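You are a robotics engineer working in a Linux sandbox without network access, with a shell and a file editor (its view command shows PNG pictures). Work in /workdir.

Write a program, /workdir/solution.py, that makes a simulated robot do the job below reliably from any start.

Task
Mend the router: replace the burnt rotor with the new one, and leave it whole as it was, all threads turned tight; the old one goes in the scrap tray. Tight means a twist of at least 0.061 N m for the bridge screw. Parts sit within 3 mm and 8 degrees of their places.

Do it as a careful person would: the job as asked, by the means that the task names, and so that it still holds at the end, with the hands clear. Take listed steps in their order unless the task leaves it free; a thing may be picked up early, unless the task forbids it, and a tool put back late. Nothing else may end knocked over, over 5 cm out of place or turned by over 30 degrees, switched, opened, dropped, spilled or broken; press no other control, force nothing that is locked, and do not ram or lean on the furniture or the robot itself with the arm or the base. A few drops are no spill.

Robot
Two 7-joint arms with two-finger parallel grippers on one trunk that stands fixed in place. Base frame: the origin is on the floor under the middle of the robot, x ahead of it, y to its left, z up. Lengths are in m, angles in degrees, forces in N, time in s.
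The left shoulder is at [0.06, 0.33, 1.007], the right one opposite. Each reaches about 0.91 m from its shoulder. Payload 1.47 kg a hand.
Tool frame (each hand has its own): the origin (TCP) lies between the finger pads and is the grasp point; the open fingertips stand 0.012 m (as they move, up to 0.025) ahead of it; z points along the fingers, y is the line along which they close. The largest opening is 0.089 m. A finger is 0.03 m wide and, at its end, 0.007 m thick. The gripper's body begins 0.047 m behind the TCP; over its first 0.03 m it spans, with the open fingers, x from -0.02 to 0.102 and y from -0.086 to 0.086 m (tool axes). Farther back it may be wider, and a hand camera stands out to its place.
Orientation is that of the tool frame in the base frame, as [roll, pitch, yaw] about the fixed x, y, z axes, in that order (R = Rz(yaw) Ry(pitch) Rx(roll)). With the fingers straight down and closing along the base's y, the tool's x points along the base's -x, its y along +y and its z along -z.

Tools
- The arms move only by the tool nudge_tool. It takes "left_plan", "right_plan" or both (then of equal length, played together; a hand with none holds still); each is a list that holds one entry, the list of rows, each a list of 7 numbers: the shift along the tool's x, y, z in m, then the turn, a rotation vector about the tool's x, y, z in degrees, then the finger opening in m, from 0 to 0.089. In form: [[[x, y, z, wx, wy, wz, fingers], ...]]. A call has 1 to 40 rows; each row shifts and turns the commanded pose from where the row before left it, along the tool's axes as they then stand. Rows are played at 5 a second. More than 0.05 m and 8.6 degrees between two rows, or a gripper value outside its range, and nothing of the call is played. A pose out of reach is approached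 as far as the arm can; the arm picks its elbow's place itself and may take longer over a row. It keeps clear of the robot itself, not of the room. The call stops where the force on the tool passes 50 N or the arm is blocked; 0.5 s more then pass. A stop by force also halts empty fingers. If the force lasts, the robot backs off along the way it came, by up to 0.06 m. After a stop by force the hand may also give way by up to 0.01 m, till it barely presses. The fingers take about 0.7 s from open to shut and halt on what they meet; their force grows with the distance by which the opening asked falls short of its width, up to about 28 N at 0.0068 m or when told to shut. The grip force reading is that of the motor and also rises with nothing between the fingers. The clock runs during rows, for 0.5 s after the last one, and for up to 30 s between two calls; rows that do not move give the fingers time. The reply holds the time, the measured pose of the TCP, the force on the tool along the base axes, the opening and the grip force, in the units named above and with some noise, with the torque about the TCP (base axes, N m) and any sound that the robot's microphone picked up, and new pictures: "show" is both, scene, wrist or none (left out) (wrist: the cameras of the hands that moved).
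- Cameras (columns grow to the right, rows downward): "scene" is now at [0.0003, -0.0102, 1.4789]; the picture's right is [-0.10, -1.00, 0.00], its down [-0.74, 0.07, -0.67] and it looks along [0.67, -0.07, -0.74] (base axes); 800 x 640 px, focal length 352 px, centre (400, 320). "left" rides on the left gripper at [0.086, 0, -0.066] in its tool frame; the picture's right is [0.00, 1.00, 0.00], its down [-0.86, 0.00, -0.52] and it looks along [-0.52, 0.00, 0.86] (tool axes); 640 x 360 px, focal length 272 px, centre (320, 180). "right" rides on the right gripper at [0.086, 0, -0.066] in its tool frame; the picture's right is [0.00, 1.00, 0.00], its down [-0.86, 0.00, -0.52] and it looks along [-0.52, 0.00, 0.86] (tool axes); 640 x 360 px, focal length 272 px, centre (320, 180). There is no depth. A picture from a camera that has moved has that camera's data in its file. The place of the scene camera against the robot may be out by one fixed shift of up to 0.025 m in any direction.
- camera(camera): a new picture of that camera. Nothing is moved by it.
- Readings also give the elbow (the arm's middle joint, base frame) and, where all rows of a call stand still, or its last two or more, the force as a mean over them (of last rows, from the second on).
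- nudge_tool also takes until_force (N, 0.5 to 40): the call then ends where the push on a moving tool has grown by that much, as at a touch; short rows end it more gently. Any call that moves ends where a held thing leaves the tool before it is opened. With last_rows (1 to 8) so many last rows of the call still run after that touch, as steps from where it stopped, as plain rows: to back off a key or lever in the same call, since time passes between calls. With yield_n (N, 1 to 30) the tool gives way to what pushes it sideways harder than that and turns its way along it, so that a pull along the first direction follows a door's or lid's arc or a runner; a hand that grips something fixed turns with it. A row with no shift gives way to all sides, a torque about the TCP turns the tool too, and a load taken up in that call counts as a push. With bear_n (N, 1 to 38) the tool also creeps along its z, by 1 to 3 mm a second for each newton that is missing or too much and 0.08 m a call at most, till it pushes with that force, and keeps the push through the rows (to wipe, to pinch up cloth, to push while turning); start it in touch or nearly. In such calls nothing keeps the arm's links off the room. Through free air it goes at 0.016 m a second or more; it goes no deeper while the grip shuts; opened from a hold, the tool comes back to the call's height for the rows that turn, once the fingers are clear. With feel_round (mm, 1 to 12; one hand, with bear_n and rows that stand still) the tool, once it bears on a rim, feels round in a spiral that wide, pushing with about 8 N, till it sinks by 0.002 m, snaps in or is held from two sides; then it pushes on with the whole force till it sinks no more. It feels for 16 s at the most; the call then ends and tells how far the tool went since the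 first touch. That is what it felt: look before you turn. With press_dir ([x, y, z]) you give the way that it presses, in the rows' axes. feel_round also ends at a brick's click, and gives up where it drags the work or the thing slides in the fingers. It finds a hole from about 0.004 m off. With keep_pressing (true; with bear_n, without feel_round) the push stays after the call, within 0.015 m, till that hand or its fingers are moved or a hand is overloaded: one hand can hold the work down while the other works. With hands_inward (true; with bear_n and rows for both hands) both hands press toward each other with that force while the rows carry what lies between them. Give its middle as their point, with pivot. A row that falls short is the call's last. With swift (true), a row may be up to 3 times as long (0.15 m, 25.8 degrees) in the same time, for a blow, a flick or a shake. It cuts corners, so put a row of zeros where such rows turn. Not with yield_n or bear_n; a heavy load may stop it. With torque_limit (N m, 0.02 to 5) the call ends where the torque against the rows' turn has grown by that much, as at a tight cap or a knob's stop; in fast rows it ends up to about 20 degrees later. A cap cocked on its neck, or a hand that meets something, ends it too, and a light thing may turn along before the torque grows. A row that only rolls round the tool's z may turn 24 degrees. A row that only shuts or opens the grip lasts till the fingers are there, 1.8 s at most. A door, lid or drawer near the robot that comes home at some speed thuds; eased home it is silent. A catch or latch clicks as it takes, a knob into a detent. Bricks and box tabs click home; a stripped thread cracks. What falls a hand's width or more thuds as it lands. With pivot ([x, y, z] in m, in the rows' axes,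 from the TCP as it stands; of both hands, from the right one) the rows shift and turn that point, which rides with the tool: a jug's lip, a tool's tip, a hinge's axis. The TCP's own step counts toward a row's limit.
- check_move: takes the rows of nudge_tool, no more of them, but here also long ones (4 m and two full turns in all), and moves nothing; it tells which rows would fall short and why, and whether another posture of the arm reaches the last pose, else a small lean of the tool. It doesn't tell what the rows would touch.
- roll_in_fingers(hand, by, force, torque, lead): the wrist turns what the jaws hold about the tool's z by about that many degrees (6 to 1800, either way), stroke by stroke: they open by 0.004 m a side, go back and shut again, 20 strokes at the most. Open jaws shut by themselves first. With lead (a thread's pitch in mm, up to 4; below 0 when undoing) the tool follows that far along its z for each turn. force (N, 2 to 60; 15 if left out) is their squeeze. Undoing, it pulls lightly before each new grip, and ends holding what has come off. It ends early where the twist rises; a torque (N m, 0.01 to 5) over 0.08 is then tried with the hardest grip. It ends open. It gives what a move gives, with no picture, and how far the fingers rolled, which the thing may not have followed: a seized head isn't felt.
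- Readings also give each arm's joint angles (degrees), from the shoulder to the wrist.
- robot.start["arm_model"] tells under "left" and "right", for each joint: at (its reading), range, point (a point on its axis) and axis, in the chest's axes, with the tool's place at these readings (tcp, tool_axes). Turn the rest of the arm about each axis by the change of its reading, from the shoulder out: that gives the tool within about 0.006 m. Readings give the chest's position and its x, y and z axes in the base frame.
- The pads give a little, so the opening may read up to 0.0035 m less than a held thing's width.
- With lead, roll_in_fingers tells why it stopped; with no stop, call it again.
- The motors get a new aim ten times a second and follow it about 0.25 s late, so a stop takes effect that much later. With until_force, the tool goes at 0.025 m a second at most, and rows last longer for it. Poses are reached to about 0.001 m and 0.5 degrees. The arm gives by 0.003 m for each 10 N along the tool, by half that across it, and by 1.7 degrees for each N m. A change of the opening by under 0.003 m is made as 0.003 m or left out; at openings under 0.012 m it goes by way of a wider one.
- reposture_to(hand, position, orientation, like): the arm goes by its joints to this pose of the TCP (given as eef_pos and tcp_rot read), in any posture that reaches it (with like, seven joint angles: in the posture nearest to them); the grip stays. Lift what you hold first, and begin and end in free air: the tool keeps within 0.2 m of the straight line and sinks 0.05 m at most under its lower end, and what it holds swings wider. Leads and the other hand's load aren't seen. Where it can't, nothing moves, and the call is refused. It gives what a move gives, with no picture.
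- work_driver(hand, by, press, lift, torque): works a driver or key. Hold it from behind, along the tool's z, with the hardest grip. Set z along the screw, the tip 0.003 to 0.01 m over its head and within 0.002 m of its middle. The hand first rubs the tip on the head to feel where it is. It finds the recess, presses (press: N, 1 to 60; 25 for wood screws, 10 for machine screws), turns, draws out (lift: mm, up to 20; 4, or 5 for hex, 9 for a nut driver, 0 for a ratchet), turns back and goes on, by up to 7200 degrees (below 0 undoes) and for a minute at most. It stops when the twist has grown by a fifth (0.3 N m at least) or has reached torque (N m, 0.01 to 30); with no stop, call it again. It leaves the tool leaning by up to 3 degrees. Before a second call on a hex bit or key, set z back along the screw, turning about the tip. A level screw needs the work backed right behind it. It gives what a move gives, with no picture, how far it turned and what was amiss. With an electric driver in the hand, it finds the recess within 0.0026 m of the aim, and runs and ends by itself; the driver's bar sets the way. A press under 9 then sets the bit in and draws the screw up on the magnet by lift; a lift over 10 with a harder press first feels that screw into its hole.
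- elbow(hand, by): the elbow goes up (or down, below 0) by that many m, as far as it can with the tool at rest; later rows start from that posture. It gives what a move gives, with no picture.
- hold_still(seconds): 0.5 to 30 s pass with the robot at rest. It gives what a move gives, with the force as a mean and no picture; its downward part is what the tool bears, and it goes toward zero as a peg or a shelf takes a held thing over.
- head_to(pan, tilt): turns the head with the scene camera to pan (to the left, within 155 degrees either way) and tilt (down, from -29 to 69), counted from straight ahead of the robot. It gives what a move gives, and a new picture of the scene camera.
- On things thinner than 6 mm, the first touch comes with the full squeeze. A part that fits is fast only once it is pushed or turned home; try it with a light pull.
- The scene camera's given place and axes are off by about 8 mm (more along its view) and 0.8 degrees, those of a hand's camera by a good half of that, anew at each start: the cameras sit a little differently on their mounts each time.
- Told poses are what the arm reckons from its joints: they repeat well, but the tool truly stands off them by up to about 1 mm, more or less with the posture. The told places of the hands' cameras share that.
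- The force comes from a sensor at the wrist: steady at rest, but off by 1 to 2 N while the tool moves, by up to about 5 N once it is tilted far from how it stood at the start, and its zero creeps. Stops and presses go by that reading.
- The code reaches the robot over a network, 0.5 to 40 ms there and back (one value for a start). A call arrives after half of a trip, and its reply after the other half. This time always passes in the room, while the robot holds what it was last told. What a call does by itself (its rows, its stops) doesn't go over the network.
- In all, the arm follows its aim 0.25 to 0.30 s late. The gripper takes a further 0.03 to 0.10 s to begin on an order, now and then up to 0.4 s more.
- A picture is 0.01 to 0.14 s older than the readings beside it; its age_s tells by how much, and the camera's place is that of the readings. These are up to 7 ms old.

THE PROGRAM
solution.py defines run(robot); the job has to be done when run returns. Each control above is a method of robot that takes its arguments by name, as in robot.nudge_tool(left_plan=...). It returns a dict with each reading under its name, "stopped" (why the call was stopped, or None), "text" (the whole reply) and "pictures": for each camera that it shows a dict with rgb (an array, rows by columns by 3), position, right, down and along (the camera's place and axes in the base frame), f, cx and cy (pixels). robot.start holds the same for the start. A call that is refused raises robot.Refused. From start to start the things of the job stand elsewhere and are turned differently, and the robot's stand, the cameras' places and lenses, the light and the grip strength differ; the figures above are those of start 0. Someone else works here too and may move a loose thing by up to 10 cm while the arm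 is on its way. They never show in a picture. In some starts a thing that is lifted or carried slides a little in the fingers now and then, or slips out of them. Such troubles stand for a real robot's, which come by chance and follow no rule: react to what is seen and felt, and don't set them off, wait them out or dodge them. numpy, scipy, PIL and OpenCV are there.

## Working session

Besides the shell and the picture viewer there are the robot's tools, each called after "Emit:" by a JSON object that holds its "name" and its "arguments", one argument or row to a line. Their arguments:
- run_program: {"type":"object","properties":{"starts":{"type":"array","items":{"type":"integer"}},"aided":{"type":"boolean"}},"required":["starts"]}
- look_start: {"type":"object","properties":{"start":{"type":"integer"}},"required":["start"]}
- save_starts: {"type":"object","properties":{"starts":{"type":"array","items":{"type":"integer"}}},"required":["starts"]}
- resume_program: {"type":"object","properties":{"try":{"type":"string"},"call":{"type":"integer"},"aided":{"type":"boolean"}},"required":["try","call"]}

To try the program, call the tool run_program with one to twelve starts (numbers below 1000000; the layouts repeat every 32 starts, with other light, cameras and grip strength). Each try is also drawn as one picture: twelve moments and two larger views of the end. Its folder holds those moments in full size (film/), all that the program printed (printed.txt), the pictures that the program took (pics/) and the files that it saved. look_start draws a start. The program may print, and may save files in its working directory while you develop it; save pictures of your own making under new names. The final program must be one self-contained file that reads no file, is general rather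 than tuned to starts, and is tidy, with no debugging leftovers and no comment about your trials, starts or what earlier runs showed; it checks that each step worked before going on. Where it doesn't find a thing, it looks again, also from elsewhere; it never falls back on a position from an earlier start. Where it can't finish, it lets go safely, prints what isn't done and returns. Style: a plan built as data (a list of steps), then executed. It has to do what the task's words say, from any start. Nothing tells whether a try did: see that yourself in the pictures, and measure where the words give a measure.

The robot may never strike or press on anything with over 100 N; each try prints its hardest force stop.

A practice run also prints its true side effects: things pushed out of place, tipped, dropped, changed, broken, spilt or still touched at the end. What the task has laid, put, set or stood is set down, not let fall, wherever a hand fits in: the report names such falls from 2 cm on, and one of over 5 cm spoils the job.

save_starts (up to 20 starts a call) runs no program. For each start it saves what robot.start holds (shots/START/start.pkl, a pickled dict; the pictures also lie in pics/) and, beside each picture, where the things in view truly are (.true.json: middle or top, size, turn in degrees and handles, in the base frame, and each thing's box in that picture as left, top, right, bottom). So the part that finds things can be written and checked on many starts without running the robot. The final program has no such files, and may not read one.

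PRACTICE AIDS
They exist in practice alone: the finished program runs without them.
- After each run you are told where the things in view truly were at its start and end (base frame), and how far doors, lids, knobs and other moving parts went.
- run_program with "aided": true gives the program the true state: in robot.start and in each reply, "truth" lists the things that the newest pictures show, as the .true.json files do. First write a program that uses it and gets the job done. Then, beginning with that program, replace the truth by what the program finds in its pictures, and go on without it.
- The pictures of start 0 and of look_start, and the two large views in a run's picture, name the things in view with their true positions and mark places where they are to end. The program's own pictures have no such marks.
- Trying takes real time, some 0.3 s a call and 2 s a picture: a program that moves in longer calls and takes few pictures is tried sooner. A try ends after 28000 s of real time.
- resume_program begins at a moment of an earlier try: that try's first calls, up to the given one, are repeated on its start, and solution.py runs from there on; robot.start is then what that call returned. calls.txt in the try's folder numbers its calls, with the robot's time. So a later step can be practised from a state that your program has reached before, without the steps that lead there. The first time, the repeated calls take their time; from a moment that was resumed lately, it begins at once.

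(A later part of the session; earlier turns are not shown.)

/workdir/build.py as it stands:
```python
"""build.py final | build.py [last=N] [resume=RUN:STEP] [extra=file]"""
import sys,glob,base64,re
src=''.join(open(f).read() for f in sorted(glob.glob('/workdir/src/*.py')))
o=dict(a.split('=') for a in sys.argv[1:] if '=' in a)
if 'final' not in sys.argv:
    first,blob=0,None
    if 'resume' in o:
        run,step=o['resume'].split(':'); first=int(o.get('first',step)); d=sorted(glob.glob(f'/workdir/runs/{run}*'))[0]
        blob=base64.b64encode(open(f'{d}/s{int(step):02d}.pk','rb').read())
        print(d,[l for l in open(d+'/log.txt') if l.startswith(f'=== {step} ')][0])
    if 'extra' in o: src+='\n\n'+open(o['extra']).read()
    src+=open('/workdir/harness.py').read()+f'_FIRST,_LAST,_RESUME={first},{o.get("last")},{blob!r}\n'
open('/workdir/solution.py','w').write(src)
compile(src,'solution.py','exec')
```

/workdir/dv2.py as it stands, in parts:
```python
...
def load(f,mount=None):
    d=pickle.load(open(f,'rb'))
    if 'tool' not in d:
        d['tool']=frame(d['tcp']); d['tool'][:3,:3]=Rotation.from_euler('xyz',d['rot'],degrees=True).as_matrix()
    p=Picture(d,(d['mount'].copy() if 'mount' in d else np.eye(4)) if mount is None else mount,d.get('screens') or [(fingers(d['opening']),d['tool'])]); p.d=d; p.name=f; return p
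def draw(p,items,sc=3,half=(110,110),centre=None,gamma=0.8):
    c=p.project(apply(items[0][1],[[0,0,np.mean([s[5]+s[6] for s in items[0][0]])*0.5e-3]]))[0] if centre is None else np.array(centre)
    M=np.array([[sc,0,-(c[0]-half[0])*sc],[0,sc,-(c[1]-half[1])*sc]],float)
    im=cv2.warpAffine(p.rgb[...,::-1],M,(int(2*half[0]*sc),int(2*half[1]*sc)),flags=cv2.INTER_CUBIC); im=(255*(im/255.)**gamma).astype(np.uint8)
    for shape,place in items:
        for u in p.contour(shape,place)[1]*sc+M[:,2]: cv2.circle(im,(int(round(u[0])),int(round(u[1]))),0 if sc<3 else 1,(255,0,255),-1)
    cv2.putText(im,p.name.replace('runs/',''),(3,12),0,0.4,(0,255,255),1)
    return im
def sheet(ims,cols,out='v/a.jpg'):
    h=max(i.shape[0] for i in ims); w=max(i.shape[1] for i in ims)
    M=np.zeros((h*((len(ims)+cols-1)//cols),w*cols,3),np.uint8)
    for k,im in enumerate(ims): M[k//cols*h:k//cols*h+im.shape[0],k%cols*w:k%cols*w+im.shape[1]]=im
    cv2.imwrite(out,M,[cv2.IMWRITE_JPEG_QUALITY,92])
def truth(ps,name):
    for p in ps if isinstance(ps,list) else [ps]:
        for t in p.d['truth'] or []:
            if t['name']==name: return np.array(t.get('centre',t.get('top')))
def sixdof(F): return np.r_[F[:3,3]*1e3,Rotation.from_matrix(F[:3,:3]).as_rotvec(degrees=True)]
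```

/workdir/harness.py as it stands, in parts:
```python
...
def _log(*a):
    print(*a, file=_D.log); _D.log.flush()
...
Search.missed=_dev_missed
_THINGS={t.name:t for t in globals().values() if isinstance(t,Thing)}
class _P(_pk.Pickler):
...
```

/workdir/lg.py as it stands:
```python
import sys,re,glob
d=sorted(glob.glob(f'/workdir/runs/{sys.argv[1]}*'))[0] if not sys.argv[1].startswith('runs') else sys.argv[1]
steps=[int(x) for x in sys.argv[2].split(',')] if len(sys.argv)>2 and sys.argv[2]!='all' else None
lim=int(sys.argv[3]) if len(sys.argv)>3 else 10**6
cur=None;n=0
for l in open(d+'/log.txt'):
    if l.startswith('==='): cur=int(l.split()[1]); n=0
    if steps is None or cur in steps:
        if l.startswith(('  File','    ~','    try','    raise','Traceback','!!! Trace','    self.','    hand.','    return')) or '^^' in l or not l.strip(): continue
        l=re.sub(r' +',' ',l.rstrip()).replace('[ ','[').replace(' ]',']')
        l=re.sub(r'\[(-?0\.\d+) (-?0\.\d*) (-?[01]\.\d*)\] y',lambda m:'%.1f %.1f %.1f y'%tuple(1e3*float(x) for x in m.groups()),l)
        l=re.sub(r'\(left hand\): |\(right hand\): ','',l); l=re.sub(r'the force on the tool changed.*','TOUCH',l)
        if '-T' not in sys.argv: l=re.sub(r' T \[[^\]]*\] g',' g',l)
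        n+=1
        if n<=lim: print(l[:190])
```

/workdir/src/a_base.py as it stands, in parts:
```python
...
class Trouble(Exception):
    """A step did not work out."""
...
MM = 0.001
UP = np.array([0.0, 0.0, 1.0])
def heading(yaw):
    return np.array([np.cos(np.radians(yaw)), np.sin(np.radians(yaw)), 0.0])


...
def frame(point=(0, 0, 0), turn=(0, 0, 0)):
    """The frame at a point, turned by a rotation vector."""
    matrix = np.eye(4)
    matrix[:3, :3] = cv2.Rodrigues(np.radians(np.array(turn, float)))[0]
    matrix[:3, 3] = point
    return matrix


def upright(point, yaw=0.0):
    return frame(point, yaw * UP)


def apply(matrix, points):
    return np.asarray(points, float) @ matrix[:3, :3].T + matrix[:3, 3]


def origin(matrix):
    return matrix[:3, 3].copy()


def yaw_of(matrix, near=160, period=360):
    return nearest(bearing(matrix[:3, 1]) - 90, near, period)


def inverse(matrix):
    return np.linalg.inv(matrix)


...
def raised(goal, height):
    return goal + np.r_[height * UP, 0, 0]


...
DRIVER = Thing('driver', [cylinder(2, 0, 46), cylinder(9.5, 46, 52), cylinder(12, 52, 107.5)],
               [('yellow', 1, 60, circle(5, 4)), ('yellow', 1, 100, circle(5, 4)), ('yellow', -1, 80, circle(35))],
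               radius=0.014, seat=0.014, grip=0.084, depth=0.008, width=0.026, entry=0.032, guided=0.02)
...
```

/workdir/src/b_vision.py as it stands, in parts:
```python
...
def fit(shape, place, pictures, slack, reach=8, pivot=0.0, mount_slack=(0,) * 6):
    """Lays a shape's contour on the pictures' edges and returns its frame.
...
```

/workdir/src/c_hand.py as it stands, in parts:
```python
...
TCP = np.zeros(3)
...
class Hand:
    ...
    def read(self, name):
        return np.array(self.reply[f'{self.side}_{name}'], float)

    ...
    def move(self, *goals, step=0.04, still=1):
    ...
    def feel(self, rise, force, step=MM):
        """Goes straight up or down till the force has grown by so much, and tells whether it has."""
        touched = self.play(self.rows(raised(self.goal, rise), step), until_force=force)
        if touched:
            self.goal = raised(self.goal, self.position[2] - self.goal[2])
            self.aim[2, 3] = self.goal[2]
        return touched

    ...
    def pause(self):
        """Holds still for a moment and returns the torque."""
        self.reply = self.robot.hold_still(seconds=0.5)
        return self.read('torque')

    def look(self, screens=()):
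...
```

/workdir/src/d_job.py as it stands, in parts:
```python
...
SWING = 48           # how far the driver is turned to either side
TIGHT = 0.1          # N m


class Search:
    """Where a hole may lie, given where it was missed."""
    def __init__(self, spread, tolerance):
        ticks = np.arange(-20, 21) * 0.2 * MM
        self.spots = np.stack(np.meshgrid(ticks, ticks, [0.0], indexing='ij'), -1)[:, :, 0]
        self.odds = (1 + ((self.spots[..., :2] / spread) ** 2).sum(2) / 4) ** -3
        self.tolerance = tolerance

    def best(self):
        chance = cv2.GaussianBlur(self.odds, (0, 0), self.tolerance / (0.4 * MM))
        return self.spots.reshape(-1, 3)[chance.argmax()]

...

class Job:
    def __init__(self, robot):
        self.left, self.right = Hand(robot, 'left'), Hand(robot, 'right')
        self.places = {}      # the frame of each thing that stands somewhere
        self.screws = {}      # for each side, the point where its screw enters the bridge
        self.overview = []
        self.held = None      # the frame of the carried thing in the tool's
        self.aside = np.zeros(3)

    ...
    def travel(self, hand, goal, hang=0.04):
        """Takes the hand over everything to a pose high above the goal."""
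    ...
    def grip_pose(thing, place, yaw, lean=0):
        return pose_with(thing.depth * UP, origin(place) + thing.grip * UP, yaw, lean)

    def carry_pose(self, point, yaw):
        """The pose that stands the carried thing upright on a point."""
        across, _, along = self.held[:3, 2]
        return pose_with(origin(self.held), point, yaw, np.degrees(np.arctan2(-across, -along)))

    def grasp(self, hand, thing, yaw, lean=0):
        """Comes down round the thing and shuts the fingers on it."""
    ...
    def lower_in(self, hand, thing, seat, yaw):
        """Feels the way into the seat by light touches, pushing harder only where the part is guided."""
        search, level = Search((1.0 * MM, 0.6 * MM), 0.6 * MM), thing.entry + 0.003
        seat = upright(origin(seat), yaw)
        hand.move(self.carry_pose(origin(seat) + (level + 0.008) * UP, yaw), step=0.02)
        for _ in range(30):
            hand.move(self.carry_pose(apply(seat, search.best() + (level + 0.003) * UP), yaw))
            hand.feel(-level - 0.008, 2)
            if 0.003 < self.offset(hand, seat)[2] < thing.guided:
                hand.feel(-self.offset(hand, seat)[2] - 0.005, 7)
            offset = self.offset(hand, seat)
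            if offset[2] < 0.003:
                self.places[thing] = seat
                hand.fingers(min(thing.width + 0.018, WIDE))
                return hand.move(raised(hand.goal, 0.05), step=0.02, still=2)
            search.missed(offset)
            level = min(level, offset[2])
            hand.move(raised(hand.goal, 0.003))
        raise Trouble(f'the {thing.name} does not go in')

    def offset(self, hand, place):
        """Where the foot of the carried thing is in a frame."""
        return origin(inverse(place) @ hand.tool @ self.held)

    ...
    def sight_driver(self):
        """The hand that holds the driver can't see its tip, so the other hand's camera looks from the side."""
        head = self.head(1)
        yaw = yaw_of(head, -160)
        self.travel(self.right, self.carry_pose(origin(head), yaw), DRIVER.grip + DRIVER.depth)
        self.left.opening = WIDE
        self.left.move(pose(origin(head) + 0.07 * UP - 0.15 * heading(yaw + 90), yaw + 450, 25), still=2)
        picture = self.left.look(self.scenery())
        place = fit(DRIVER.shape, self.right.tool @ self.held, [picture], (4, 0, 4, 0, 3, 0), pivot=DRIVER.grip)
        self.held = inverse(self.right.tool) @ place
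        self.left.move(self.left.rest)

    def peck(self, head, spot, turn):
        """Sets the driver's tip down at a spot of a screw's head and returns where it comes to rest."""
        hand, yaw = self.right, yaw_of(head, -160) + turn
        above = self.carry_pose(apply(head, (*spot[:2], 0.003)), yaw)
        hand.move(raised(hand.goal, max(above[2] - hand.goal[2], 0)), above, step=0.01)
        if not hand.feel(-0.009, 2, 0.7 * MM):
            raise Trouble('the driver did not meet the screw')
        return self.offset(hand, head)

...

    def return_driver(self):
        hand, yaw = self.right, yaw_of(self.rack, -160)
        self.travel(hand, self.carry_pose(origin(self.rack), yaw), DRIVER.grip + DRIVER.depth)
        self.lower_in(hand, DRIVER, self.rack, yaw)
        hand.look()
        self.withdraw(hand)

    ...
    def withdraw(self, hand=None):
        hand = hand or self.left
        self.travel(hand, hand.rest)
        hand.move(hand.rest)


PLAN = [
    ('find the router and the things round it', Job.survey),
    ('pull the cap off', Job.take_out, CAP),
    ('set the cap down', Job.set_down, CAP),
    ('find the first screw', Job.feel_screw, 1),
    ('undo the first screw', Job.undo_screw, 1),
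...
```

```bash
cd /workdir && python - <<'E'
J='src/d_job.py'
s=open(J).read()
i,j=s.index("    def peck(self, head, spot, turn):"),s.index("    def return_driver(self):")
s=s[:i]+'''    def peck(self, head, spot):
        """Sets the driver's tip down at a spot of a screw's head and returns where it comes to rest."""
        hand = self.right
        above = self.carry_pose(apply(head, (*spot[:2], 0.003)), yaw_of(head, -160) + SWING)
        hand.move(raised(hand.goal, max(above[2] - hand.goal[2], 0)), above, step=0.01)
        self.unloaded = hand.read('force')
        if not hand.feel(-0.009, 2, 0.7 * MM):
            raise Trouble('the driver did not meet the screw')
        return self.offset(hand, head)

    def twist(self):
        """The twist on the driver. Taken about the line from its tip to the wrist's sensor, it is free of side loads."""
        hand = self.right
        tip, sensor = origin(hand.tool @ self.held), apply(hand.tool, -SENSOR * UP)
        torque = hand.read('torque') + np.cross(hand.position - tip, hand.read('force'))
        return torque @ (sensor - tip) / (sensor - tip)[2]

    def stroke(self, head):
        """Turns the driver in the socket's mouth, where it drops in and takes the screw along; tells if that is tight."""
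        hand, yaw = self.right, yaw_of(head, -160)
        spot = apply(head, self.offset(hand, head) * (1, 1, 0))
        for turn in range(SWING - 4, -SWING - 1, -4):
            push = hand.read('force') - self.unloaded
            spot = np.r_[spot[:2] + 0.12 * MM * push[:2], origin(hand.tool @ self.held)[2] - 0.8 * MM]
            hand.move(self.carry_pose(spot, yaw + turn))
            tight = self.twist() > TIGHT and min(hand.pause() or self.twist() for _ in range(2)) > TIGHT
            if tight:
                break
        hand.move(self.carry_pose(spot + 0.8 * MM * UP, yaw + turn + 8))
        return tight

    def tighten(self, side):
        """Pecks at the screw's head till the tip sinks into the socket's mouth, and turns it there."""
        hand, head = self.right, self.head(side) @ frame(self.aside)
        search = Search((0.9 * MM, 0.7 * MM), 0.55 * MM)
        hand.move(self.carry_pose(origin(head) + 0.012 * UP, hand.goal[3]))
        head = head @ frame(self.peck(head @ frame(0.002 * UP), (0, 0.0025))[2] * UP + 0.002 * UP)
        for _ in range(40):
            tip = self.peck(head, search.next())
            if tip[2] < -0.6 * MM:
                if self.stroke(head):
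                    self.aside = origin(inverse(self.head(side)) @ head) + tip * (1, 1, 0)
                    return hand.move(raised(hand.goal, 0.015), step=0.003)
                if self.offset(hand, head)[2] < -1.7 * MM:
                    continue
            search.missed(tip)
        raise Trouble('the screw does not get tight')

'''+s[j:]
s=s.replace("TIGHT = 0.1          # N m\n","TIGHT = 0.1          # N m\nSENSOR = 0.14        # from the TCP back to the wrist's force sensor\n")
i,j=s.index("    def best(self):"),s.index("class Job:")
s=s[:i]+'''    def next(self):
        """Where to aim next."""
        chance = cv2.GaussianBlur(self.odds, (0, 0), self.tolerance / (0.4 * MM))
        self.aim = self.spots.reshape(-1, 3)[chance.argmax()] - self.drift
        return self.aim

    def missed(self, spot):
        away = np.linalg.norm(self.spots[..., :2] - spot[:2], axis=2)
        self.odds *= 1 - 0.8 * np.exp(-(away / self.tolerance) ** 4)
        self.drift += 0.4 * ((spot - self.aim) * (1, 1, 0) - self.drift)


'''+s[j:]
s=s.replace("        self.tolerance = tolerance\n","        self.tolerance = tolerance\n        self.aim, self.drift = np.zeros(3), np.zeros(3)      # the drift is how far the hand lands off its aim\n")
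s=s.replace("search.best()","search.next()")
open(J,'w').write(s)
s=open('src/c_hand.py').read()
s=s.replace('''        """Holds still for a moment and returns the torque."""
        self.reply = self.robot.hold_still(seconds=0.5)
        return self.read('torque')
''','''        self.reply = self.robot.hold_still(seconds=0.5)
''')
open('src/c_hand.py','w').write(s)
s=open('harness.py').read()
s=s.replace("_THINGS=","""_twist=Job.twist
def _dev_twist(self): r=_twist(self); _log('     TWIST %.3f'%r); return r
Job.twist=_dev_twist
_THINGS=""")
open('harness.py','w').write(s)
E
cat > x2.py <<'E'
TIGHT=0.25
def _take(self):
    hand, place = self.right, self.places[DRIVER]
    self.withdraw(self.left)
    yaw = yaw_of(self.head(1), -160); lean=LEAN
    hand.opening = 0.046
    self.travel(hand, self.grip_pose(DRIVER, place, yaw, lean))
    self.grasp(hand, DRIVER, yaw, lean)
    self.rack = hand.tool @ self.held
    hand.feel(DRIVER.entry + 0.005, 8, 3 * MM)
LEAN=-5
PLAN[21]=('take',_take)
PLAN[23],PLAN[24]=PLAN[24],PLAN[23]
E
python build.py resume=026_start0:21 last=26 extra=x2.py
```

```text
/workdir/runs/026_start0 === 21 pick up the cap (call 276, t 820)
```

Emit:
{"name": "resume_program", "arguments": {
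  "try": "026_start0",
  "call": 276,
  "aided": true
}}

```text
start 0: the program ran to its end; ended at 991 s after 96 calls; force stops 0; side effects: rt driver is still touched; picture: runs/028_start0/film.png
truly, at the start (base frame, m): new rotor middle [0.631, 0.18, 0.8], turned 177.0 degrees; router cap middle [0.649, -0.006, 0.856], turned -81.0 degrees; scrap tray inside top [0.553, -0.302, 0.744], turned -63.0 degrees; scrap tray middle [0.553, -0.302, 0.754], turned -63.0 degrees
truly, at the end (base frame, m): new rotor middle [0.649, -0.006, 0.81], turned 177.0 degrees; brush ring middle [0.648, -0.006, 0.835], turned -81.0 degrees; bearing bridge middle [0.648, -0.006, 0.858], turned -81.0 degrees; bridge screw middle [0.645, 0.017, 0.854], turned 135.0 degrees; bridge screw middle [0.652, -0.029, 0.854], turned 130.0 degrees; router cap middle [0.504, 0.074, 0.778], turned -81.0 degrees; burnt rotor middle [0.552, -0.297, 0.762], turned 28.0 degrees; scrap tray inside top [0.553, -0.302, 0.744], turned -63.0 degrees; hex screwdriver middle [0.652, -0.028, 0.918], turned -36.0 degrees; leaflet middle [0.927, 0.133, 0.873], turned -66.0 degrees; scrap tray middle [0.553, -0.302, 0.754], turned -63.0 degrees
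!!! step 23 tighten the second screw t 990.8 Trouble('the screw does not get tight')
Could not tighten the second screw: the screw does not get tight.
end: t 990.8 calls 372 pictures 1
```

```bash
cd /workdir && python lg.py 028 21,22,23 1000 | cut -c1-130 | head -32; python lg.py 028 23 1000 | grep MISSED | tr '\n' ' ' | sed 's/MISSED//g'
cat > t.py <<'E'
exec(open('dv2.py').read())
import os
ims=[]
for f in glob.glob('runs/02[78]*/p22_*.pkl'):
    p=load(f); t=truth(p,'hex screwdriver'); pl=upright(t-0.054*UP)
    ims.append(draw(p,[(DRIVER.shape,pl)],sc=4,half=(80,100)))
sheet(ims,2)
E
python t.py
```

```text
=== 21 take (call 276, t 0)
 277 827.8 travel.move l n33 300.1 379.4 950.4 y0 l0 e [0.1 -0.6 1.1] F [0.1 -0.5 -0.4] g 0.0131
 278 829.4 withdraw.move l n5 299.7 379.7 1081.3 y0 l0 e [-0.3 -0.3 1.3] F [0.2 -0.2 -0.8] g 0.0131
 279 836.7 travel.move r n34 730.1 -215.9 948.4 y-151 l-5 e [-1.3 1. -0.9] F [0.3 0.5 -1.2] g 0.0461
 280 837.9 grasp.move r n3 730.7 -216.3 876.1 y-151 l-5 e [-0.7 0.6 -0.5] F [0.2 0.3 -0.6] g 0.0461
 281 840.4 grasp.feel r n10 730.4 -216.3 846.2 y-151 l-5 e [-1. 0.6 -0.4] F [0.4 0.5 -0.7] g 0.0461
 282 842.2 grasp.fingers r n4 730.3 -216.5 846.1 y-151 l-5 e [-1.1 0.4 -0.5] F [0.6 0.3 -0.5] g 0.0245
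 T hex screwdriver [(0.732, -0.215, 0.808, -81.0, 1)]
 283 845.3 _take.feel r n13 730.9 -216.6 882.8 y-151 l-5 e [-0.5 0.3 -0.8] F [0.2 0.3 -1.4] g 0.0239
 T hex screwdriver [(0.733, -0.215, 0.838, -83.0, 1)]
=== 22 look at the driver (call 283, t 845)
 284 848.3 travel.move r n12 642.5 16.2 1001.2 y-151 l-5 e [-1.1 0.4 -0.] F [0.4 0.2 -1.1] g 0.0239
 T hex screwdriver [(0.644, 0.018, 0.956, -83.0, 1)]
 285 856.8 sight_driver.move l n40 537.3 177.9 954.6 y299 l25 e [-35.3 29.9 20.] F [0.6 -0.3 -0.1] g 0.0887
 286 859.0 sight_driver.move l n8 572.6 148.1 935.5 y299 l25 e [0. 0.1 0.9] F [0.4 -0.3 -0.9] g 0.0887
 T brush ring [(0.648, -0.006, 0.835, -81.0, 0)]
 T bearing bridge [(0.648, -0.006, 0.858, -81.0, 0)]
 T bridge screw [(0.645, 0.017, 0.854, 135.0, 0)]
 T burnt rotor [(0.552, -0.297, 0.762, 28.0, 90)]
 picture p22_001.pkl
 288 867.6 sight_driver.move l n40 335.5 349.8 1061.7 y0 l0 e [35.5 -30.2 -18.3] F [0.3 -1.1 -0.8] g 0.0887
 289 869.5 sight_driver.move l n7 300.4 379.4 1080.8 y0 l0 e [0.4 -0.6 0.8] F [0.3 -0.5 -0.8] g 0.0887
=== 23 tighten the second screw (call 289, t 870)
 290 870.7 tighten.move r n3 650.1 -28.9 976.3 y-151 l-5 e [-0.9 0.4 -0.2] F [0.2 0.2 -1.5] g 0.0239
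 T hex screwdriver [(0.652, -0.027, 0.931, -83.0, 1)]
 291 873.0 peck.move r n9 651.9 -31.0 969.1 y-103 l-5 e [-1. 1. -0.4] F [0.6 0.1 -1.4] g 0.0239
 T hex screwdriver [(0.652, -0.028, 0.921, -36.0, 1)]
 292 875.2 peck.feel r n13 652.1 -31.2 966.2 y-103 l-5 e [-0.8 0.8 5.7] F [0.3 0.5 -0.4] g 0.0239 8 TOUCH
 T new rotor [(0.648, -0.006, 0.81, 177.0, 0)]
 T hex screwdriver [(0.652, -0.028, 0.918, -36.0, 1)]
 293 876.3 peck.move r n3 651.0 -28.8 968.9 y-103 l-5 e [-0.7 1. -0.3] F [0.4 0. -1.3] g 0.0239
 T new rotor [(0.649, -0.006, 0.81, 177.0, 0)]
  [0.12 -1.09 1.3]   [0.62 0.01 1.4]   [0.01 0.5 0.9]   [-0.41 -0.53 1.4]   [-0.6 -0.13 1.]   [-0.81 0.11 0.9]   [0.56 -0.31 1.2]   [0.66 1.12 0.7]   [-1.03 0.34 1.3]   [1.02 0.12 1.3]   [-0.16 1.42 0.5]   [-0.03 -0.55 1.3]   [-1.38 -0.72 1.2]   [1.34 -0.96 1.2]   [-0.02 0.93 0.2]   [-1.04 1.15 1.3]   [1.8 0.5 1.3]   [0.35 0.15 1.4]   [-1.83 -0.21 1.4]   [-1.33 -1.66 1.2]   [1.3 0.43 1.2]   [-0.54 -0.84 1.5]   [1.66 -0.8 1.1]   [0.94 -1.33 1.3]   [-1.59 0.76 1.1]   [0.3 1.09 -0.1]   [-0.51 0.32 1.2]   [0.61 -0.15 1.2]   [2.18 0.01 1.3]   [-0.11 -1.46 1.2]   [1.43 1.27 1.3]   [1.78 0.05 1.2]   [0.7 -0.73 1.3]   [-0.84 -0.49 1.2]   [-1.64 0.68 1.4]   [-1.03 1.37 1.1]   [-2.3 0.93 1.1]   [-0.65 -1.47 1.3]   [-2.24 -0.82 1.1]   [0.4 1.27 -0.1] 
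```

View /workdir/v/a.jpg

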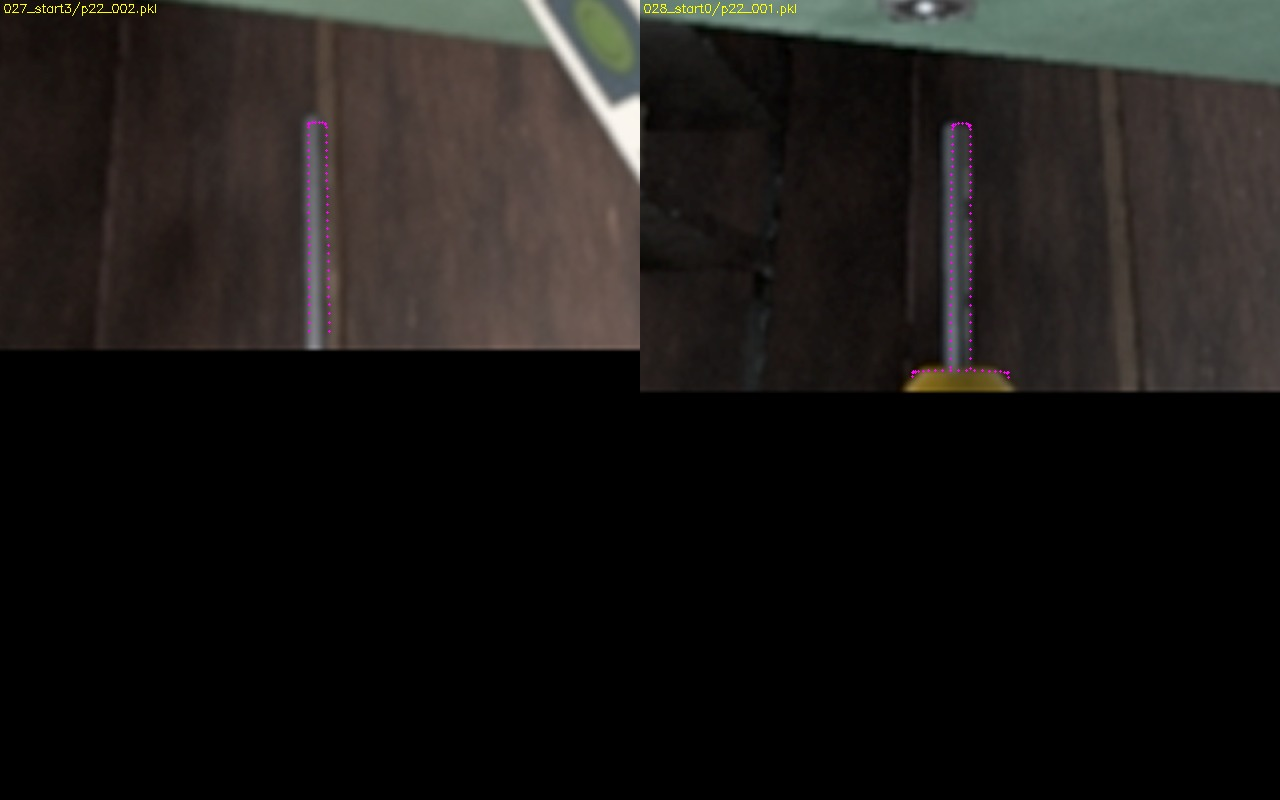

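```bash
cd /workdir && cat > sl.py <<'E'
"""slides of held things, from truth in the logs"""
import re,glob,sys,numpy as np
W={'router cap':.066,'bearing bridge':.024,'brush ring':.056,'new rotor':.0228,'burnt rotor':.0228,'hex screwdriver':.0245}
for f in sorted(sum([glob.glob(f'runs/{a}*/log.txt') for a in sys.argv[1:]],[])):
    ref={};cur=None;n=0;out=[];step=None;seen={}
    for l in open(f):
        if l.startswith('==='): step=l.split()[1]
        m=re.match(r' *(\d+) +([\d.]+) (\S+) +([lr]) n\d+ +\[([^\]]*)\] y(-?\d+) l(-?\d+).* g ([\d.]+)(.*)',l)
        if m:
            cur=(int(m[1]),m[3],m[4],np.array(m[5].split(),float),int(m[6]),int(m[7]),float(m[8]))
            if 'left the tool' in m[9]: out.append(f'DROP step {step} call {m[1]} t {m[2]}')
            for k in list(ref):
                if ref[k][3]==cur[2] and abs(cur[6]-W[k])>0.0025: del ref[k]
        m=re.match(r' +T (.*) \[\((.*?)\)',l)
        if m and m[1] in W:
            v=np.array(m[2].split(','),float)
            if cur and abs(cur[6]-W[m[1]])<0.0025 and np.linalg.norm(v[:3]-cur[3])<0.075:
                d=v[:3]-cur[3]; a=np.radians(cur[4]); d=np.array([d[0]*np.cos(a)+d[1]*np.sin(a),-d[0]*np.sin(a)+d[1]*np.cos(a),d[2]])*1e3
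                if m[1] in ref:
                    if (np.abs(d-ref[m[1]][0]).max()>2.6 or abs(v[4]-ref[m[1]][1])>2) and abs(cur[5]-ref[m[1]][2])<3 and not cur[1].startswith('scrap'):
                        out.append(f'{m[1]} step {step} call {cur[0]} {cur[1]} d {np.round(d-ref[m[1]][0],1)} tilt {ref[m[1]][1]}->{v[4]}')
                else: n+=1
                ref[m[1]]=(d,v[4],cur[5],cur[2])
            elif m[1] in seen and np.linalg.norm(v[:3]-seen[m[1]][:3])>0.006 and m[1] not in ref and np.linalg.norm(v[:3]-cur[3])>0.075: out.append(f'MOVED {m[1]} step {step} call {cur[0]} {seen[m[1]]} -> {v}')
            seen[m[1]]=v
        m=re.match(r' +T scrap tray \[\((.*?)\)',l)
        if m:
            v=np.array(m[1].split(','),float)
            if 'tray' in seen and np.linalg.norm(v[:3]-seen['tray'][:3])>0.006: out.append(f'MOVED tray step {step} call {cur[0]} {seen["tray"]} -> {v}')
            seen['tray']=v
    print(f.split('/')[1],'holds',n,'last step',step); [print('    ',o) for o in out]
E
python sl.py 023 024 025 026 027 028
```

```text
023_start2 holds 0 last step 1
023_start21 holds 0 last step 1
023_start3 holds 0 last step 1
023_start8 holds 0 last step 1
024_start2 holds 4 last step 13
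024_start21 holds 7 last step 18
     DROP step 18 call 226 t 532.1
     MOVED bearing bridge step 18 call 226 [  0.468   0.208   0.771 -82.      1.   ] -> [  0.474   0.209   0.751 -80.     76.   ]
024_start3 holds 0 last step 1
024_start8 holds 5 last step 14
025_start3 holds 0 last step 1
026_start0 holds 8 last step 22
     burnt rotor step 12 call 136 _run_code.scrap d [-13.3   0.3  18.2] tilt 27.0->80.0
026_start1 holds 0 last step 0
026_start11 holds 0 last step 0
026_start2 holds 5 last step 14
     burnt rotor step 12 call 136 _run_code.scrap d [-17.5   0.6  21.4] tilt 22.0->90.0
     new rotor step 14 call 212 put_in.move d [ 2.1  0.5 -0.3] tilt 5.0->2.0
026_start21 holds 4 last step 11
026_start3 holds 8 last step 24
     burnt rotor step 12 call 136 _run_code.scrap d [-17.1   0.2  14.4] tilt 13.0->66.0
026_start8 holds 7 last step 18
     bearing bridge step 8 call 102 set_down.move d [ 0.5 -0.1 -4. ] tilt 0.0->0.0
     burnt rotor step 12 call 136 _run_code.scrap d [-23.4   0.6  20.4] tilt 13.0->90.0
     DROP step 18 call 205 t 523.1
     MOVED bearing bridge step 18 call 205 [  0.469   0.262   0.771 -81.      0.   ] -> [  0.463   0.261   0.751 -83.      0.   ]
026_start9 holds 7 last step 21
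     burnt rotor step 12 call 136 _run_code.scrap d [-13.9  -0.5  18.9] tilt 27.0->80.0
027_start3 holds 1 last step 24
028_start0 holds 1 last step 23
     hex screwdriver step 21 call 283 _take.feel d [-0.4  0.1 -6.7] tilt 1.0->1.0
     hex screwdriver step 23 call 291 peck.move d [-0.4  0.2 -2.8] tilt 1.0->1.0
```

```bash
cd /workdir && python - <<'E'
J='src/d_job.py'
s=open(J).read()
i,j=s.index("    def peck(self, head, spot):"),s.index("    def twist(self):")
s=s[:i]+'''    def peck(self, head, spot):
        """Sets the driver's tip down at a spot of a screw's head and returns where it comes to rest."""
        hand = self.right
        above = self.carry_pose(apply(head, spot), yaw_of(head, -160) + SWING)
        hand.move(raised(hand.goal, max(above[2] - hand.goal[2], 0)), above, step=0.01)
        self.unloaded = hand.read('force')
        if not hand.feel(-spot[2] - 0.008, 2, 0.7 * MM):
            raise Trouble('the driver did not meet the screw')
        return self.offset(hand, head)

'''+s[j:]
i,j=s.index("        hand.move(self.carry_pose(origin(head) + 0.012 * UP, hand.goal[3]))"),s.index("    def return_driver(self):")
s=s[:i]+'''        top = self.peck(head, (0, -0.002, 0.015))[2]
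        top = max(top, self.peck(head, (0, 0.002, top + 0.004))[2])
        for _ in range(40):
            tip = self.peck(head, search.next() + (top + 0.003) * UP)
            top = max(top, tip[2])
            if tip[2] < top - 0.6 * MM:
                if self.stroke(head):
                    self.aside = origin(inverse(self.head(side)) @ head) + tip * (1, 1, 0)
                    return hand.move(raised(hand.goal, 0.015), step=0.003)
                if self.offset(hand, head)[2] < top - 1.9 * MM:
                    continue
            search.missed(tip)
        raise Trouble('the screw does not get tight')

'''+s[j:]
s=s.replace("origin(head) + 0.07 * UP - 0.15 * heading(yaw + 90), yaw + 450, 25)","origin(head) + 0.11 * UP - 0.15 * heading(yaw + 90), yaw + 450, 32)")
open(J,'w').write(s)
E
python build.py resume=026_start0:21 last=26 extra=x2.py
```

```text
/workdir/runs/026_start0 === 21 pick up the cap (call 276, t 820)
```

Emit:
{"name": "resume_program", "arguments": {
  "try": "026_start0",
  "call": 276,
  "aided": true
}}

```text
start 0: the program ran to its end; ended at 1041 s after 126 calls; force stops 0; side effects: rt driver is still touched; picture: runs/029_start0/film.png
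truly, at the start (base frame, m): new rotor middle [0.631, 0.18, 0.8], turned 177.0 degrees; router cap middle [0.649, -0.006, 0.856], turned -81.0 degrees; scrap tray inside top [0.553, -0.302, 0.744], turned -63.0 degrees; scrap tray middle [0.553, -0.302, 0.754], turned -63.0 degrees
truly, at the end (base frame, m): new rotor middle [0.649, -0.006, 0.81], turned 177.0 degrees; brush ring middle [0.648, -0.006, 0.835], turned -81.0 degrees; bearing bridge middle [0.648, -0.006, 0.858], turned -81.0 degrees; bridge screw middle [0.645, 0.017, 0.854], turned 135.0 degrees; bridge screw middle [0.652, -0.029, 0.854], turned 120.0 degrees; router cap middle [0.504, 0.074, 0.778], turned -81.0 degrees; burnt rotor middle [0.552, -0.297, 0.762], turned 28.0 degrees; scrap tray inside top [0.553, -0.302, 0.744], turned -63.0 degrees; hex screwdriver middle [0.652, -0.026, 0.919], turned -35.0 degrees; leaflet middle [0.927, 0.133, 0.873], turned -66.0 degrees; scrap tray middle [0.553, -0.302, 0.754], turned -63.0 degrees
!!! step 23 tighten the second screw t 1041.4 Trouble('the screw does not get tight')
Could not tighten the second screw: the screw does not get tight.
end: t 1041.4 calls 402 pictures 1
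```

```bash
cd /workdir && cat > tw.py <<'E'
import re,glob,sys
f=glob.glob(f'runs/{sys.argv[1]}*/log.txt')[0]; line=''
for l in open(f):
    m=re.match(r' *(\d+) +([\d.]+) (\S+) +r n\d+ +\[([^\]]*)\] y(-?\d+) l(-?\d+).* F \[([^\]]*)\]',l)
    if l.startswith('==='): print(line); line=''; print(l.strip())
    elif m and m[3].startswith(('stroke','peck.feel')): print(line); line='%s %s z%.1f y%s F[%s]'%(m[1],m[3][:6],1e3*float(m[4].split()[2]),m[5],' '.join(m[7].split()))
    elif 'TWIST' in l: line+=' tw'+l.split()[1]
    elif 'MISSED' in l: line+=' '+' '.join(l.split())
    elif 'T bridge screw' in l: line+=' S'+str(re.findall(r', (-?\d+)\.0, \d+\)',l))
    elif 'T hex' in l: line+=' D'+re.search(r'\((.*)\)',l)[1].replace(' ','')[12:]
print(line)
E
python tw.py 029 | cut -c1-130; python sl.py 029
```

```text
 S['129'] D,0.808,-81.0,0
=== 21 take (call 276, t 0)
 D,0.808,-81.0,0 D,0.846,-81.0,0
=== 22 look at the driver (call 283, t 845)
 D0.963,-81.0,0 D0.963,-82.0,0 S['135']
=== 23 tighten the second screw (call 289, t 870)
 D0.934,-34.0,2
291 peck.f z956.7 y-103 F[0.3 0.4 -0.5] D0.919,-34.0,2 D,0.923,-34.0,2
293 peck.f z956.4 y-103 F[0.7 0.4 -0.6] D,0.919,-34.0,2 D,0.923,-34.0,2
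295 peck.f z956.7 y-103 F[0.6 0.2 -0.3] D,0.919,-34.0,2 MISSED [ 0.47 -0.8 0.09] D,0.922,-34.0,2
297 peck.f z956.7 y-103 F[0.8 -0.1 -0.6] D,0.919,-34.0,2 MISSED [ 0.16 -0.47 0.09] D,0.922,-34.0,2
299 peck.f z956.7 y-103 F[0.4 0.2 -0.7] D,0.919,-34.0,2 MISSED [-0.16 -0.41 0.09] D,0.922,-34.0,2
301 peck.f z956.7 y-103 F[0.4 0.2 -0.6] D,0.919,-34.0,2 MISSED [-0.03 0.16 0.09] D,0.922,-34.0,2
303 peck.f z956.7 y-103 F[0.5 0.3 -0.6] D,0.919,-34.0,2 MISSED [ 1.23 -0.38 0.09] D,0.922,-34.0,2
305 peck.f z956.7 y-103 F[0.4 -0.1 -0.7] D,0.919,-34.0,2 MISSED [-0.87 0.5 0.09] D,0.922,-34.0,2
307 peck.f z956.7 y-103 F[0.4 0.1 -0.5] D,0.919,-34.0,2 MISSED [0.49 0.15 0.09] D,0.922,-34.0,2
309 peck.f z956.7 y-103 F[0.4 0. -0.4] D,0.919,-34.0,2 MISSED [-0.81 -0.22 0.09] D,0.922,-34.0,2
311 peck.f z956.8 y-103 F[0.6 0.1 -0.6] D,0.919,-34.0,2 MISSED [-0.3 1.03 0.19] D,0.922,-34.0,2
313 peck.f z956.7 y-103 F[0.7 0.3 -0.6] D,0.919,-34.0,2 MISSED [0.41 0.19 0.09] D,0.922,-34.0,2
315 peck.f z956.7 y-103 F[0.5 0.1 -0.7] D,0.919,-34.0,2 MISSED [0.72 0.49 0.09] D,0.922,-34.0,2
317 peck.f z956.6 y-103 F[0.2 0.2 -0.5] D,0.919,-34.0,2 MISSED [-1.03 -0.83 -0.01] D,0.923,-34.0,2
319 peck.f z956.8 y-103 F[0.8 0.1 -0.3] D,0.919,-34.0,2 MISSED [-1.63 -0.05 0.19] D,0.922,-34.0,2
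321 peck.f z956.8 y-103 F[0.3 0.4 -0.8] D,0.919,-34.0,2 MISSED [1.44 0.55 0.19] D,0.922,-34.0,2
323 peck.f z956.8 y-103 F[0.2 0.1 -0.7] D,0.919,-34.0,2 MISSED [-0.08 -1.59 0.19] D,0.922,-34.0,2
325 peck.f z956.8 y-103 F[0.8 0.5 -0.6] D,0.919,-34.0,2 MISSED [0.32 0.59 0.19] D,0.922,-34.0,2
327 peck.f z956.0 y-103 F[0.4 -0.2 -0.8] D0.919,-34.0,2
328 stroke z956.1 y-107 F[0.6 -1.5 -0.3] D0.919,-38.0,2 tw0.004
329 stroke z956.3 y-111 F[0.3 -1.7 0.7] D0.919,-42.0,2 tw0.004
330 stroke z956.3 y-115 F[0.7 -0.7 -0.5] D0.919,-46.0,2 tw0.002
331 stroke z956.2 y-119 F[0.6 0. -1.5] D0.919,-50.0,2 tw0.001
332 stroke z956.1 y-123 F[0.3 -0.7 -1.1] D0.918,-55.0,2 tw0.008
333 stroke z956.1 y-127 F[0.6 0. -0.6] D0.918,-58.0,2 tw0.003
334 stroke z955.8 y-131 F[0.3 -0.1 -1.2] D0.918,-62.0,2 tw0.006
335 stroke z955.8 y-135 F[0. 0.4 -1.] D0.918,-66.0,2 tw0.002
336 stroke z955.9 y-139 F[0.2 0.2 -1.1] D0.918,-70.0,2 tw0.014
337 stroke z955.9 y-143 F[0.2 -0.1 -1.2] D0.918,-74.0,2 tw0.007
338 stroke z955.9 y-147 F[-0.1 0.3 -0.6] D0.918,-78.0,2 tw0.011
339 stroke z955.6 y-151 F[0.2 0.5 -0.9] D0.918,-82.0,2 tw0.002
340 stroke z955.7 y-155 F[0.1 1.2 -0.9] D0.918,-86.0,2 tw0.009
341 stroke z955.7 y-159 F[-0.4 0.6 -0.7] D0.918,-90.0,2 tw0.013
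342 stroke z955.9 y-163 F[0.2 0.9 -0.9] D0.918,-94.0,2 tw0.005
343 stroke z955.9 y-167 F[0.3 0.3 -1.2] D0.918,-98.0,2 tw0.015
344 stroke z955.7 y-171 F[0.8 1.3 -0.7] D,0.918,-102.0,2 tw0.007
345 stroke z955.6 y-175 F[0.5 0.5 -0.8] D,0.918,-107.0,2 tw0.008
346 stroke z954.4 y-179 F[0.9 1.1 -1.1] D,0.917,-110.0,2 tw0.008
347 stroke z954.2 y-183 F[0.7 1.6 -1.4] D,0.917,-114.0,2 tw0.014
348 stroke z954.3 y-187 F[0.1 1.6 -0.1] D,0.917,-118.0,2 tw0.019
349 stroke z954.3 y-191 F[1.3 2. -0.4] D,0.917,-122.0,2 tw0.247
350 stroke z954.4 y-195 F[1.6 1.2 -0.9] D,0.917,-126.0,2 tw0.275 tw0.202 tw0.193
353 stroke z954.4 y-199 F[1.8 1.6 -1.5] D,0.917,-130.0,2 tw0.297 D,0.917,-130.0,2 tw0.207 tw0.177
356 stroke z954.4 y-191 F[0.5 0.8 -2.8] D,0.917,-122.0,2 D,0.922,-34.0,2
358 peck.f z956.6 y-103 F[0.5 -0.5 -1.] D,0.919,-34.0,2 MISSED [ 0.55 1.39 -0. ] D,0.922,-34.0,2
360 peck.f z956.7 y-103 F[0.2 -0.4 -1.2] D,0.919,-34.0,2 MISSED [-0.52 -0.76 0.1 ] D,0.922,-34.0,2
362 peck.f z956.5 y-103 F[0.4 -0.3 -0.8] D,0.919,-34.0,2 MISSED [-1.53 0.94 -0.1 ] D,0.923,-34.0,2
364 peck.f z956.8 y-103 F[0.5 -0.3 -0.5] D,0.919,-34.0,2 MISSED [-0.48 0.36 0.2 ] D0.922,-34.0,2
366 peck.f z956.6 y-103 F[0.6 -0.1 -0.6] D0.919,-35.0,2 MISSED [ 1.5 -0.62 -0. ] D0.922,-34.0,2
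368 peck.f z956.8 y-103 F[0.3 -0.4 -0.4] D0.919,-35.0,2 MISSED [ 1.33 -1.55 0.2 ] D0.922,-35.0,2
370 peck.f z956.6 y-103 F[0.2 -0.4 -0.6] D0.919,-35.0,2 MISSED [ 2.09 -0.37 -0. ] D,0.922,-35.0,2
372 peck.f z956.5 y-103 F[0.2 -0.1 -0.7] D,0.919,-35.0,2 MISSED [-0.56 1.66 -0.1 ] D,0.922,-35.0,2
374 peck.f z956.5 y-103 F[0.3 -0.4 -0.8] D,0.919,-35.0,2 MISSED [-2.39 -0.64 -0.1 ] D0.922,-35.0,2
376 peck.f z956.5 y-103 F[0.5 -0.1 -0.3] D,0.919,-35.0,2 MISSED [ 0.46 -0.84 -0.1 ] D,0.922,-35.0,2
378 peck.f z956.6 y-103 F[0.5 -0.2 -0.8] D,0.919,-35.0,2 MISSED [ 0.61 0.67 -0. ] D,0.923,-35.0,2
380 peck.f z956.5 y-103 F[0.4 -0.2 -0.7] D,0.919,-35.0,2 MISSED [-1.68 -0.8 -0.1 ] D,0.923,-35.0,2
382 peck.f z956.5 y-103 F[0.5 0.1 -0.8] D,0.919,-35.0,2 MISSED [ 0.89 0.97 -0.1 ] D0.922,-35.0,2
384 peck.f z956.7 y-103 F[0.4 0.1 -1.1] D0.919,-35.0,2 MISSED [1.89 0.08 0.1 ] D,0.922,-35.0,2
386 peck.f z956.7 y-103 F[0.5 -0.1 -0.8] D,0.919,-35.0,2 MISSED [-1.37 0.39 0.1 ] D,0.922,-35.0,2
388 peck.f z956.5 y-103 F[0.6 -0.2 -0.8] D,0.919,-35.0,2 MISSED [-0.6 -1.74 -0.1 ] D,0.922,-35.0,2
390 peck.f z956.6 y-103 F[0.6 -0.3 -0.9] D,0.919,-35.0,2 MISSED [ 0.58 -0.22 -0. ] D,0.923,-35.0,2
392 peck.f z956.5 y-103 F[0.4 0.1 -1.1] D,0.919,-35.0,2 MISSED [-2.04 0.42 -0.1 ] D0.922,-35.0,2
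394 peck.f z956.4 y-103 F[0.7 0.2 -1.] D0.919,-35.0,2 MISSED [ 1.44 1.13 -0.2 ] D,0.922,-35.0,2
396 peck.f z956.8 y-103 F[0.5 -0.1 -0.7] D,0.919,-35.0,2 MISSED [-0.72 0.95 0.2 ] D,0.922,-35.0,2
398 peck.f z956.5 y-103 F[0.7 0. -0.9] D0.919,-35.0,2 MISSED [ 0.9 -1.08 -0.1 ] D,0.923,-35.0,2
400 peck.f z956.6 y-103 F[0.5 0.2 -0.4] D,0.919,-35.0,2 MISSED [-0.99 -0.16 -0. ] D,0.922,-35.0,2
402 peck.f z956.8 y-103 F[0.8 -0.3 -1.] D,0.919,-35.0,2 MISSED [-1.17 -1.32 0.2 ]
029_start0 holds 1 last step 23
```

```bash
cd /workdir && cut -c1-150 runs/019_start8/printed.txt | tail -42; cat > t.py <<'E'
exec(open('dv2.py').read())
ims=[]
for f in glob.glob('runs/029*/p22_*.pkl'):
    p=load(f); t=truth(p,'hex screwdriver'); pl=upright(t-0.054*UP,-151)
    r=fit(DRIVER.shape,pl,[p],(4,0,4,0,3,0),pivot=DRIVER.grip); print(sixdof(inverse(pl)@r))
    ims.append(draw(p,[(DRIVER.shape,pl)],sc=4,half=(80,100))); ims.append(draw(p,[(DRIVER.shape,r)],sc=4,half=(80,100)))
sheet(ims,2)
E
python t.py
```

```text
 l [0.5581 0.063  0.9082] e [-0.5 -0.5 -1.8] [0.2 0.4 0.1] F [-0.2  0.1 -0.1] T [-0.01 -0.02 -0.01] g 0.0141 0.0 J7 -32.1  
fine l [0.559  0.0642 0.9102] e [-0.1  0.2 -1.6] [-0.   0.2  0.2] F [-0.2  0.   0.1] T [ 0.01 -0.03  0.  ] g 0.0141 0.1 J7 -32.3  
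fine l [0.558  0.0634 0.9103] e [-0.7  0.1 -1.3] [-0.3  0.   0.3] F [-0.1 -0.1  0.1] T [ 0.04 -0.01 -0.01] g 0.0141 0.2 J7 -32.2  
 l [0.5579 0.0641 0.8849] e [-0.7  0.6 -0.8] [0.2 0.3 0.1] F [-0.8  1.3  2.3] T [0.05 0.   0.01] g 0.0141 0.1 J7 -32.7  
(array([-0.8,  1.3,  2.6]), np.float64(0.011))
25 (array([-0.7, -0.2,  2.9]), np.float64(0.016)) 0.0072 ([0.552, 0.071, 0.854], -84.0, 0)
20 (array([-0.4,  0.3,  3.2]), np.float64(0.028)) 0.0072 ([0.552, 0.071, 0.854], -88.0, 0)
15 (array([ 1.1, -0.8,  2.6]), np.float64(0.027)) 0.0072 ([0.552, 0.071, 0.854], -91.0, 0)
10 (array([ 0. , -0.3,  4.2]), np.float64(0.042)) 0.0076 ([0.552, 0.071, 0.854], -94.0, 0)
5 (array([ 0.8, -0.1,  3.9]), np.float64(0.045)) 0.0076 ([0.552, 0.071, 0.854], -94.0, 0)
0 (array([-0.2,  0.1,  4.1]), np.float64(0.033)) 0.008 ([0.552, 0.071, 0.854], -95.0, 0)
-5 (array([0.8, 0.2, 3.1]), np.float64(0.022)) 0.008 ([0.552, 0.071, 0.854], -95.0, 0)
-10 (array([ 1.3, -0.2,  2.9]), np.float64(0.004)) 0.008 ([0.552, 0.071, 0.854], -95.0, 0)
-15 (array([ 1.5, -0. ,  2.8]), np.float64(-0.006)) 0.0084 ([0.552, 0.071, 0.854], -95.0, 0)
-20 (array([2. , 0.1, 2.6]), np.float64(-0.014)) 0.008 ([0.552, 0.071, 0.854], -95.0, 0)
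-25 (array([1.6, 0.5, 2.8]), np.float64(-0.013)) 0.008 ([0.552, 0.071, 0.854], -95.0, 0)
-30 (array([2.8, 0. , 2.3]), np.float64(-0.02)) 0.008 ([0.552, 0.071, 0.854], -94.0, 0)
12 0.008 [2.5 0.2 2.2] [-81.0, -95.0]
12 0.008 [ 2.4 -0.4  2.5] [-81.0, -95.0]
7 0.008 [ 2.4 -0.7  1.9] [-81.0, -96.0]
7 0.008 [ 2.  -1.1  2.3] [-81.0, -96.0]
3 0.008 [ 2.2 -0.1  2.7] [-81.0, -96.0]
3 0.008 [2.6 0.2 2.4] [-81.0, -96.0]
3 0.008 [ 2.5 -0.1  3.1] [-81.0, -97.0]
3 0.008 [ 2.6 -0.1  2.7] [-81.0, -97.0]
(array([ 0.5, -1.3,  2.4]), np.float64(-0.008))
12 0.008 [1.2 1.2 3.3] [-94.0, -97.0]
12 0.008 [2.2 0.2 2.7] [-95.0, -97.0]
7 0.008 [1.4 0.6 3.1] [-95.0, -97.0]
7 0.008 [1.8 0.1 3.1] [-96.0, -97.0]
3 0.008 [1.9 0.  3.3] [-96.0, -97.0]
3 0.008 [ 2.4 -0.7  2.7] [-96.0, -97.0]
3 0.008 [1.2 0.3 3.3] [-97.0, -97.0]
3 0.008 [ 2.4 -0.1  2.9] [-97.0, -96.0]
[ 1.779  0.    -0.001  0.    -1.85  -0.   ]
```

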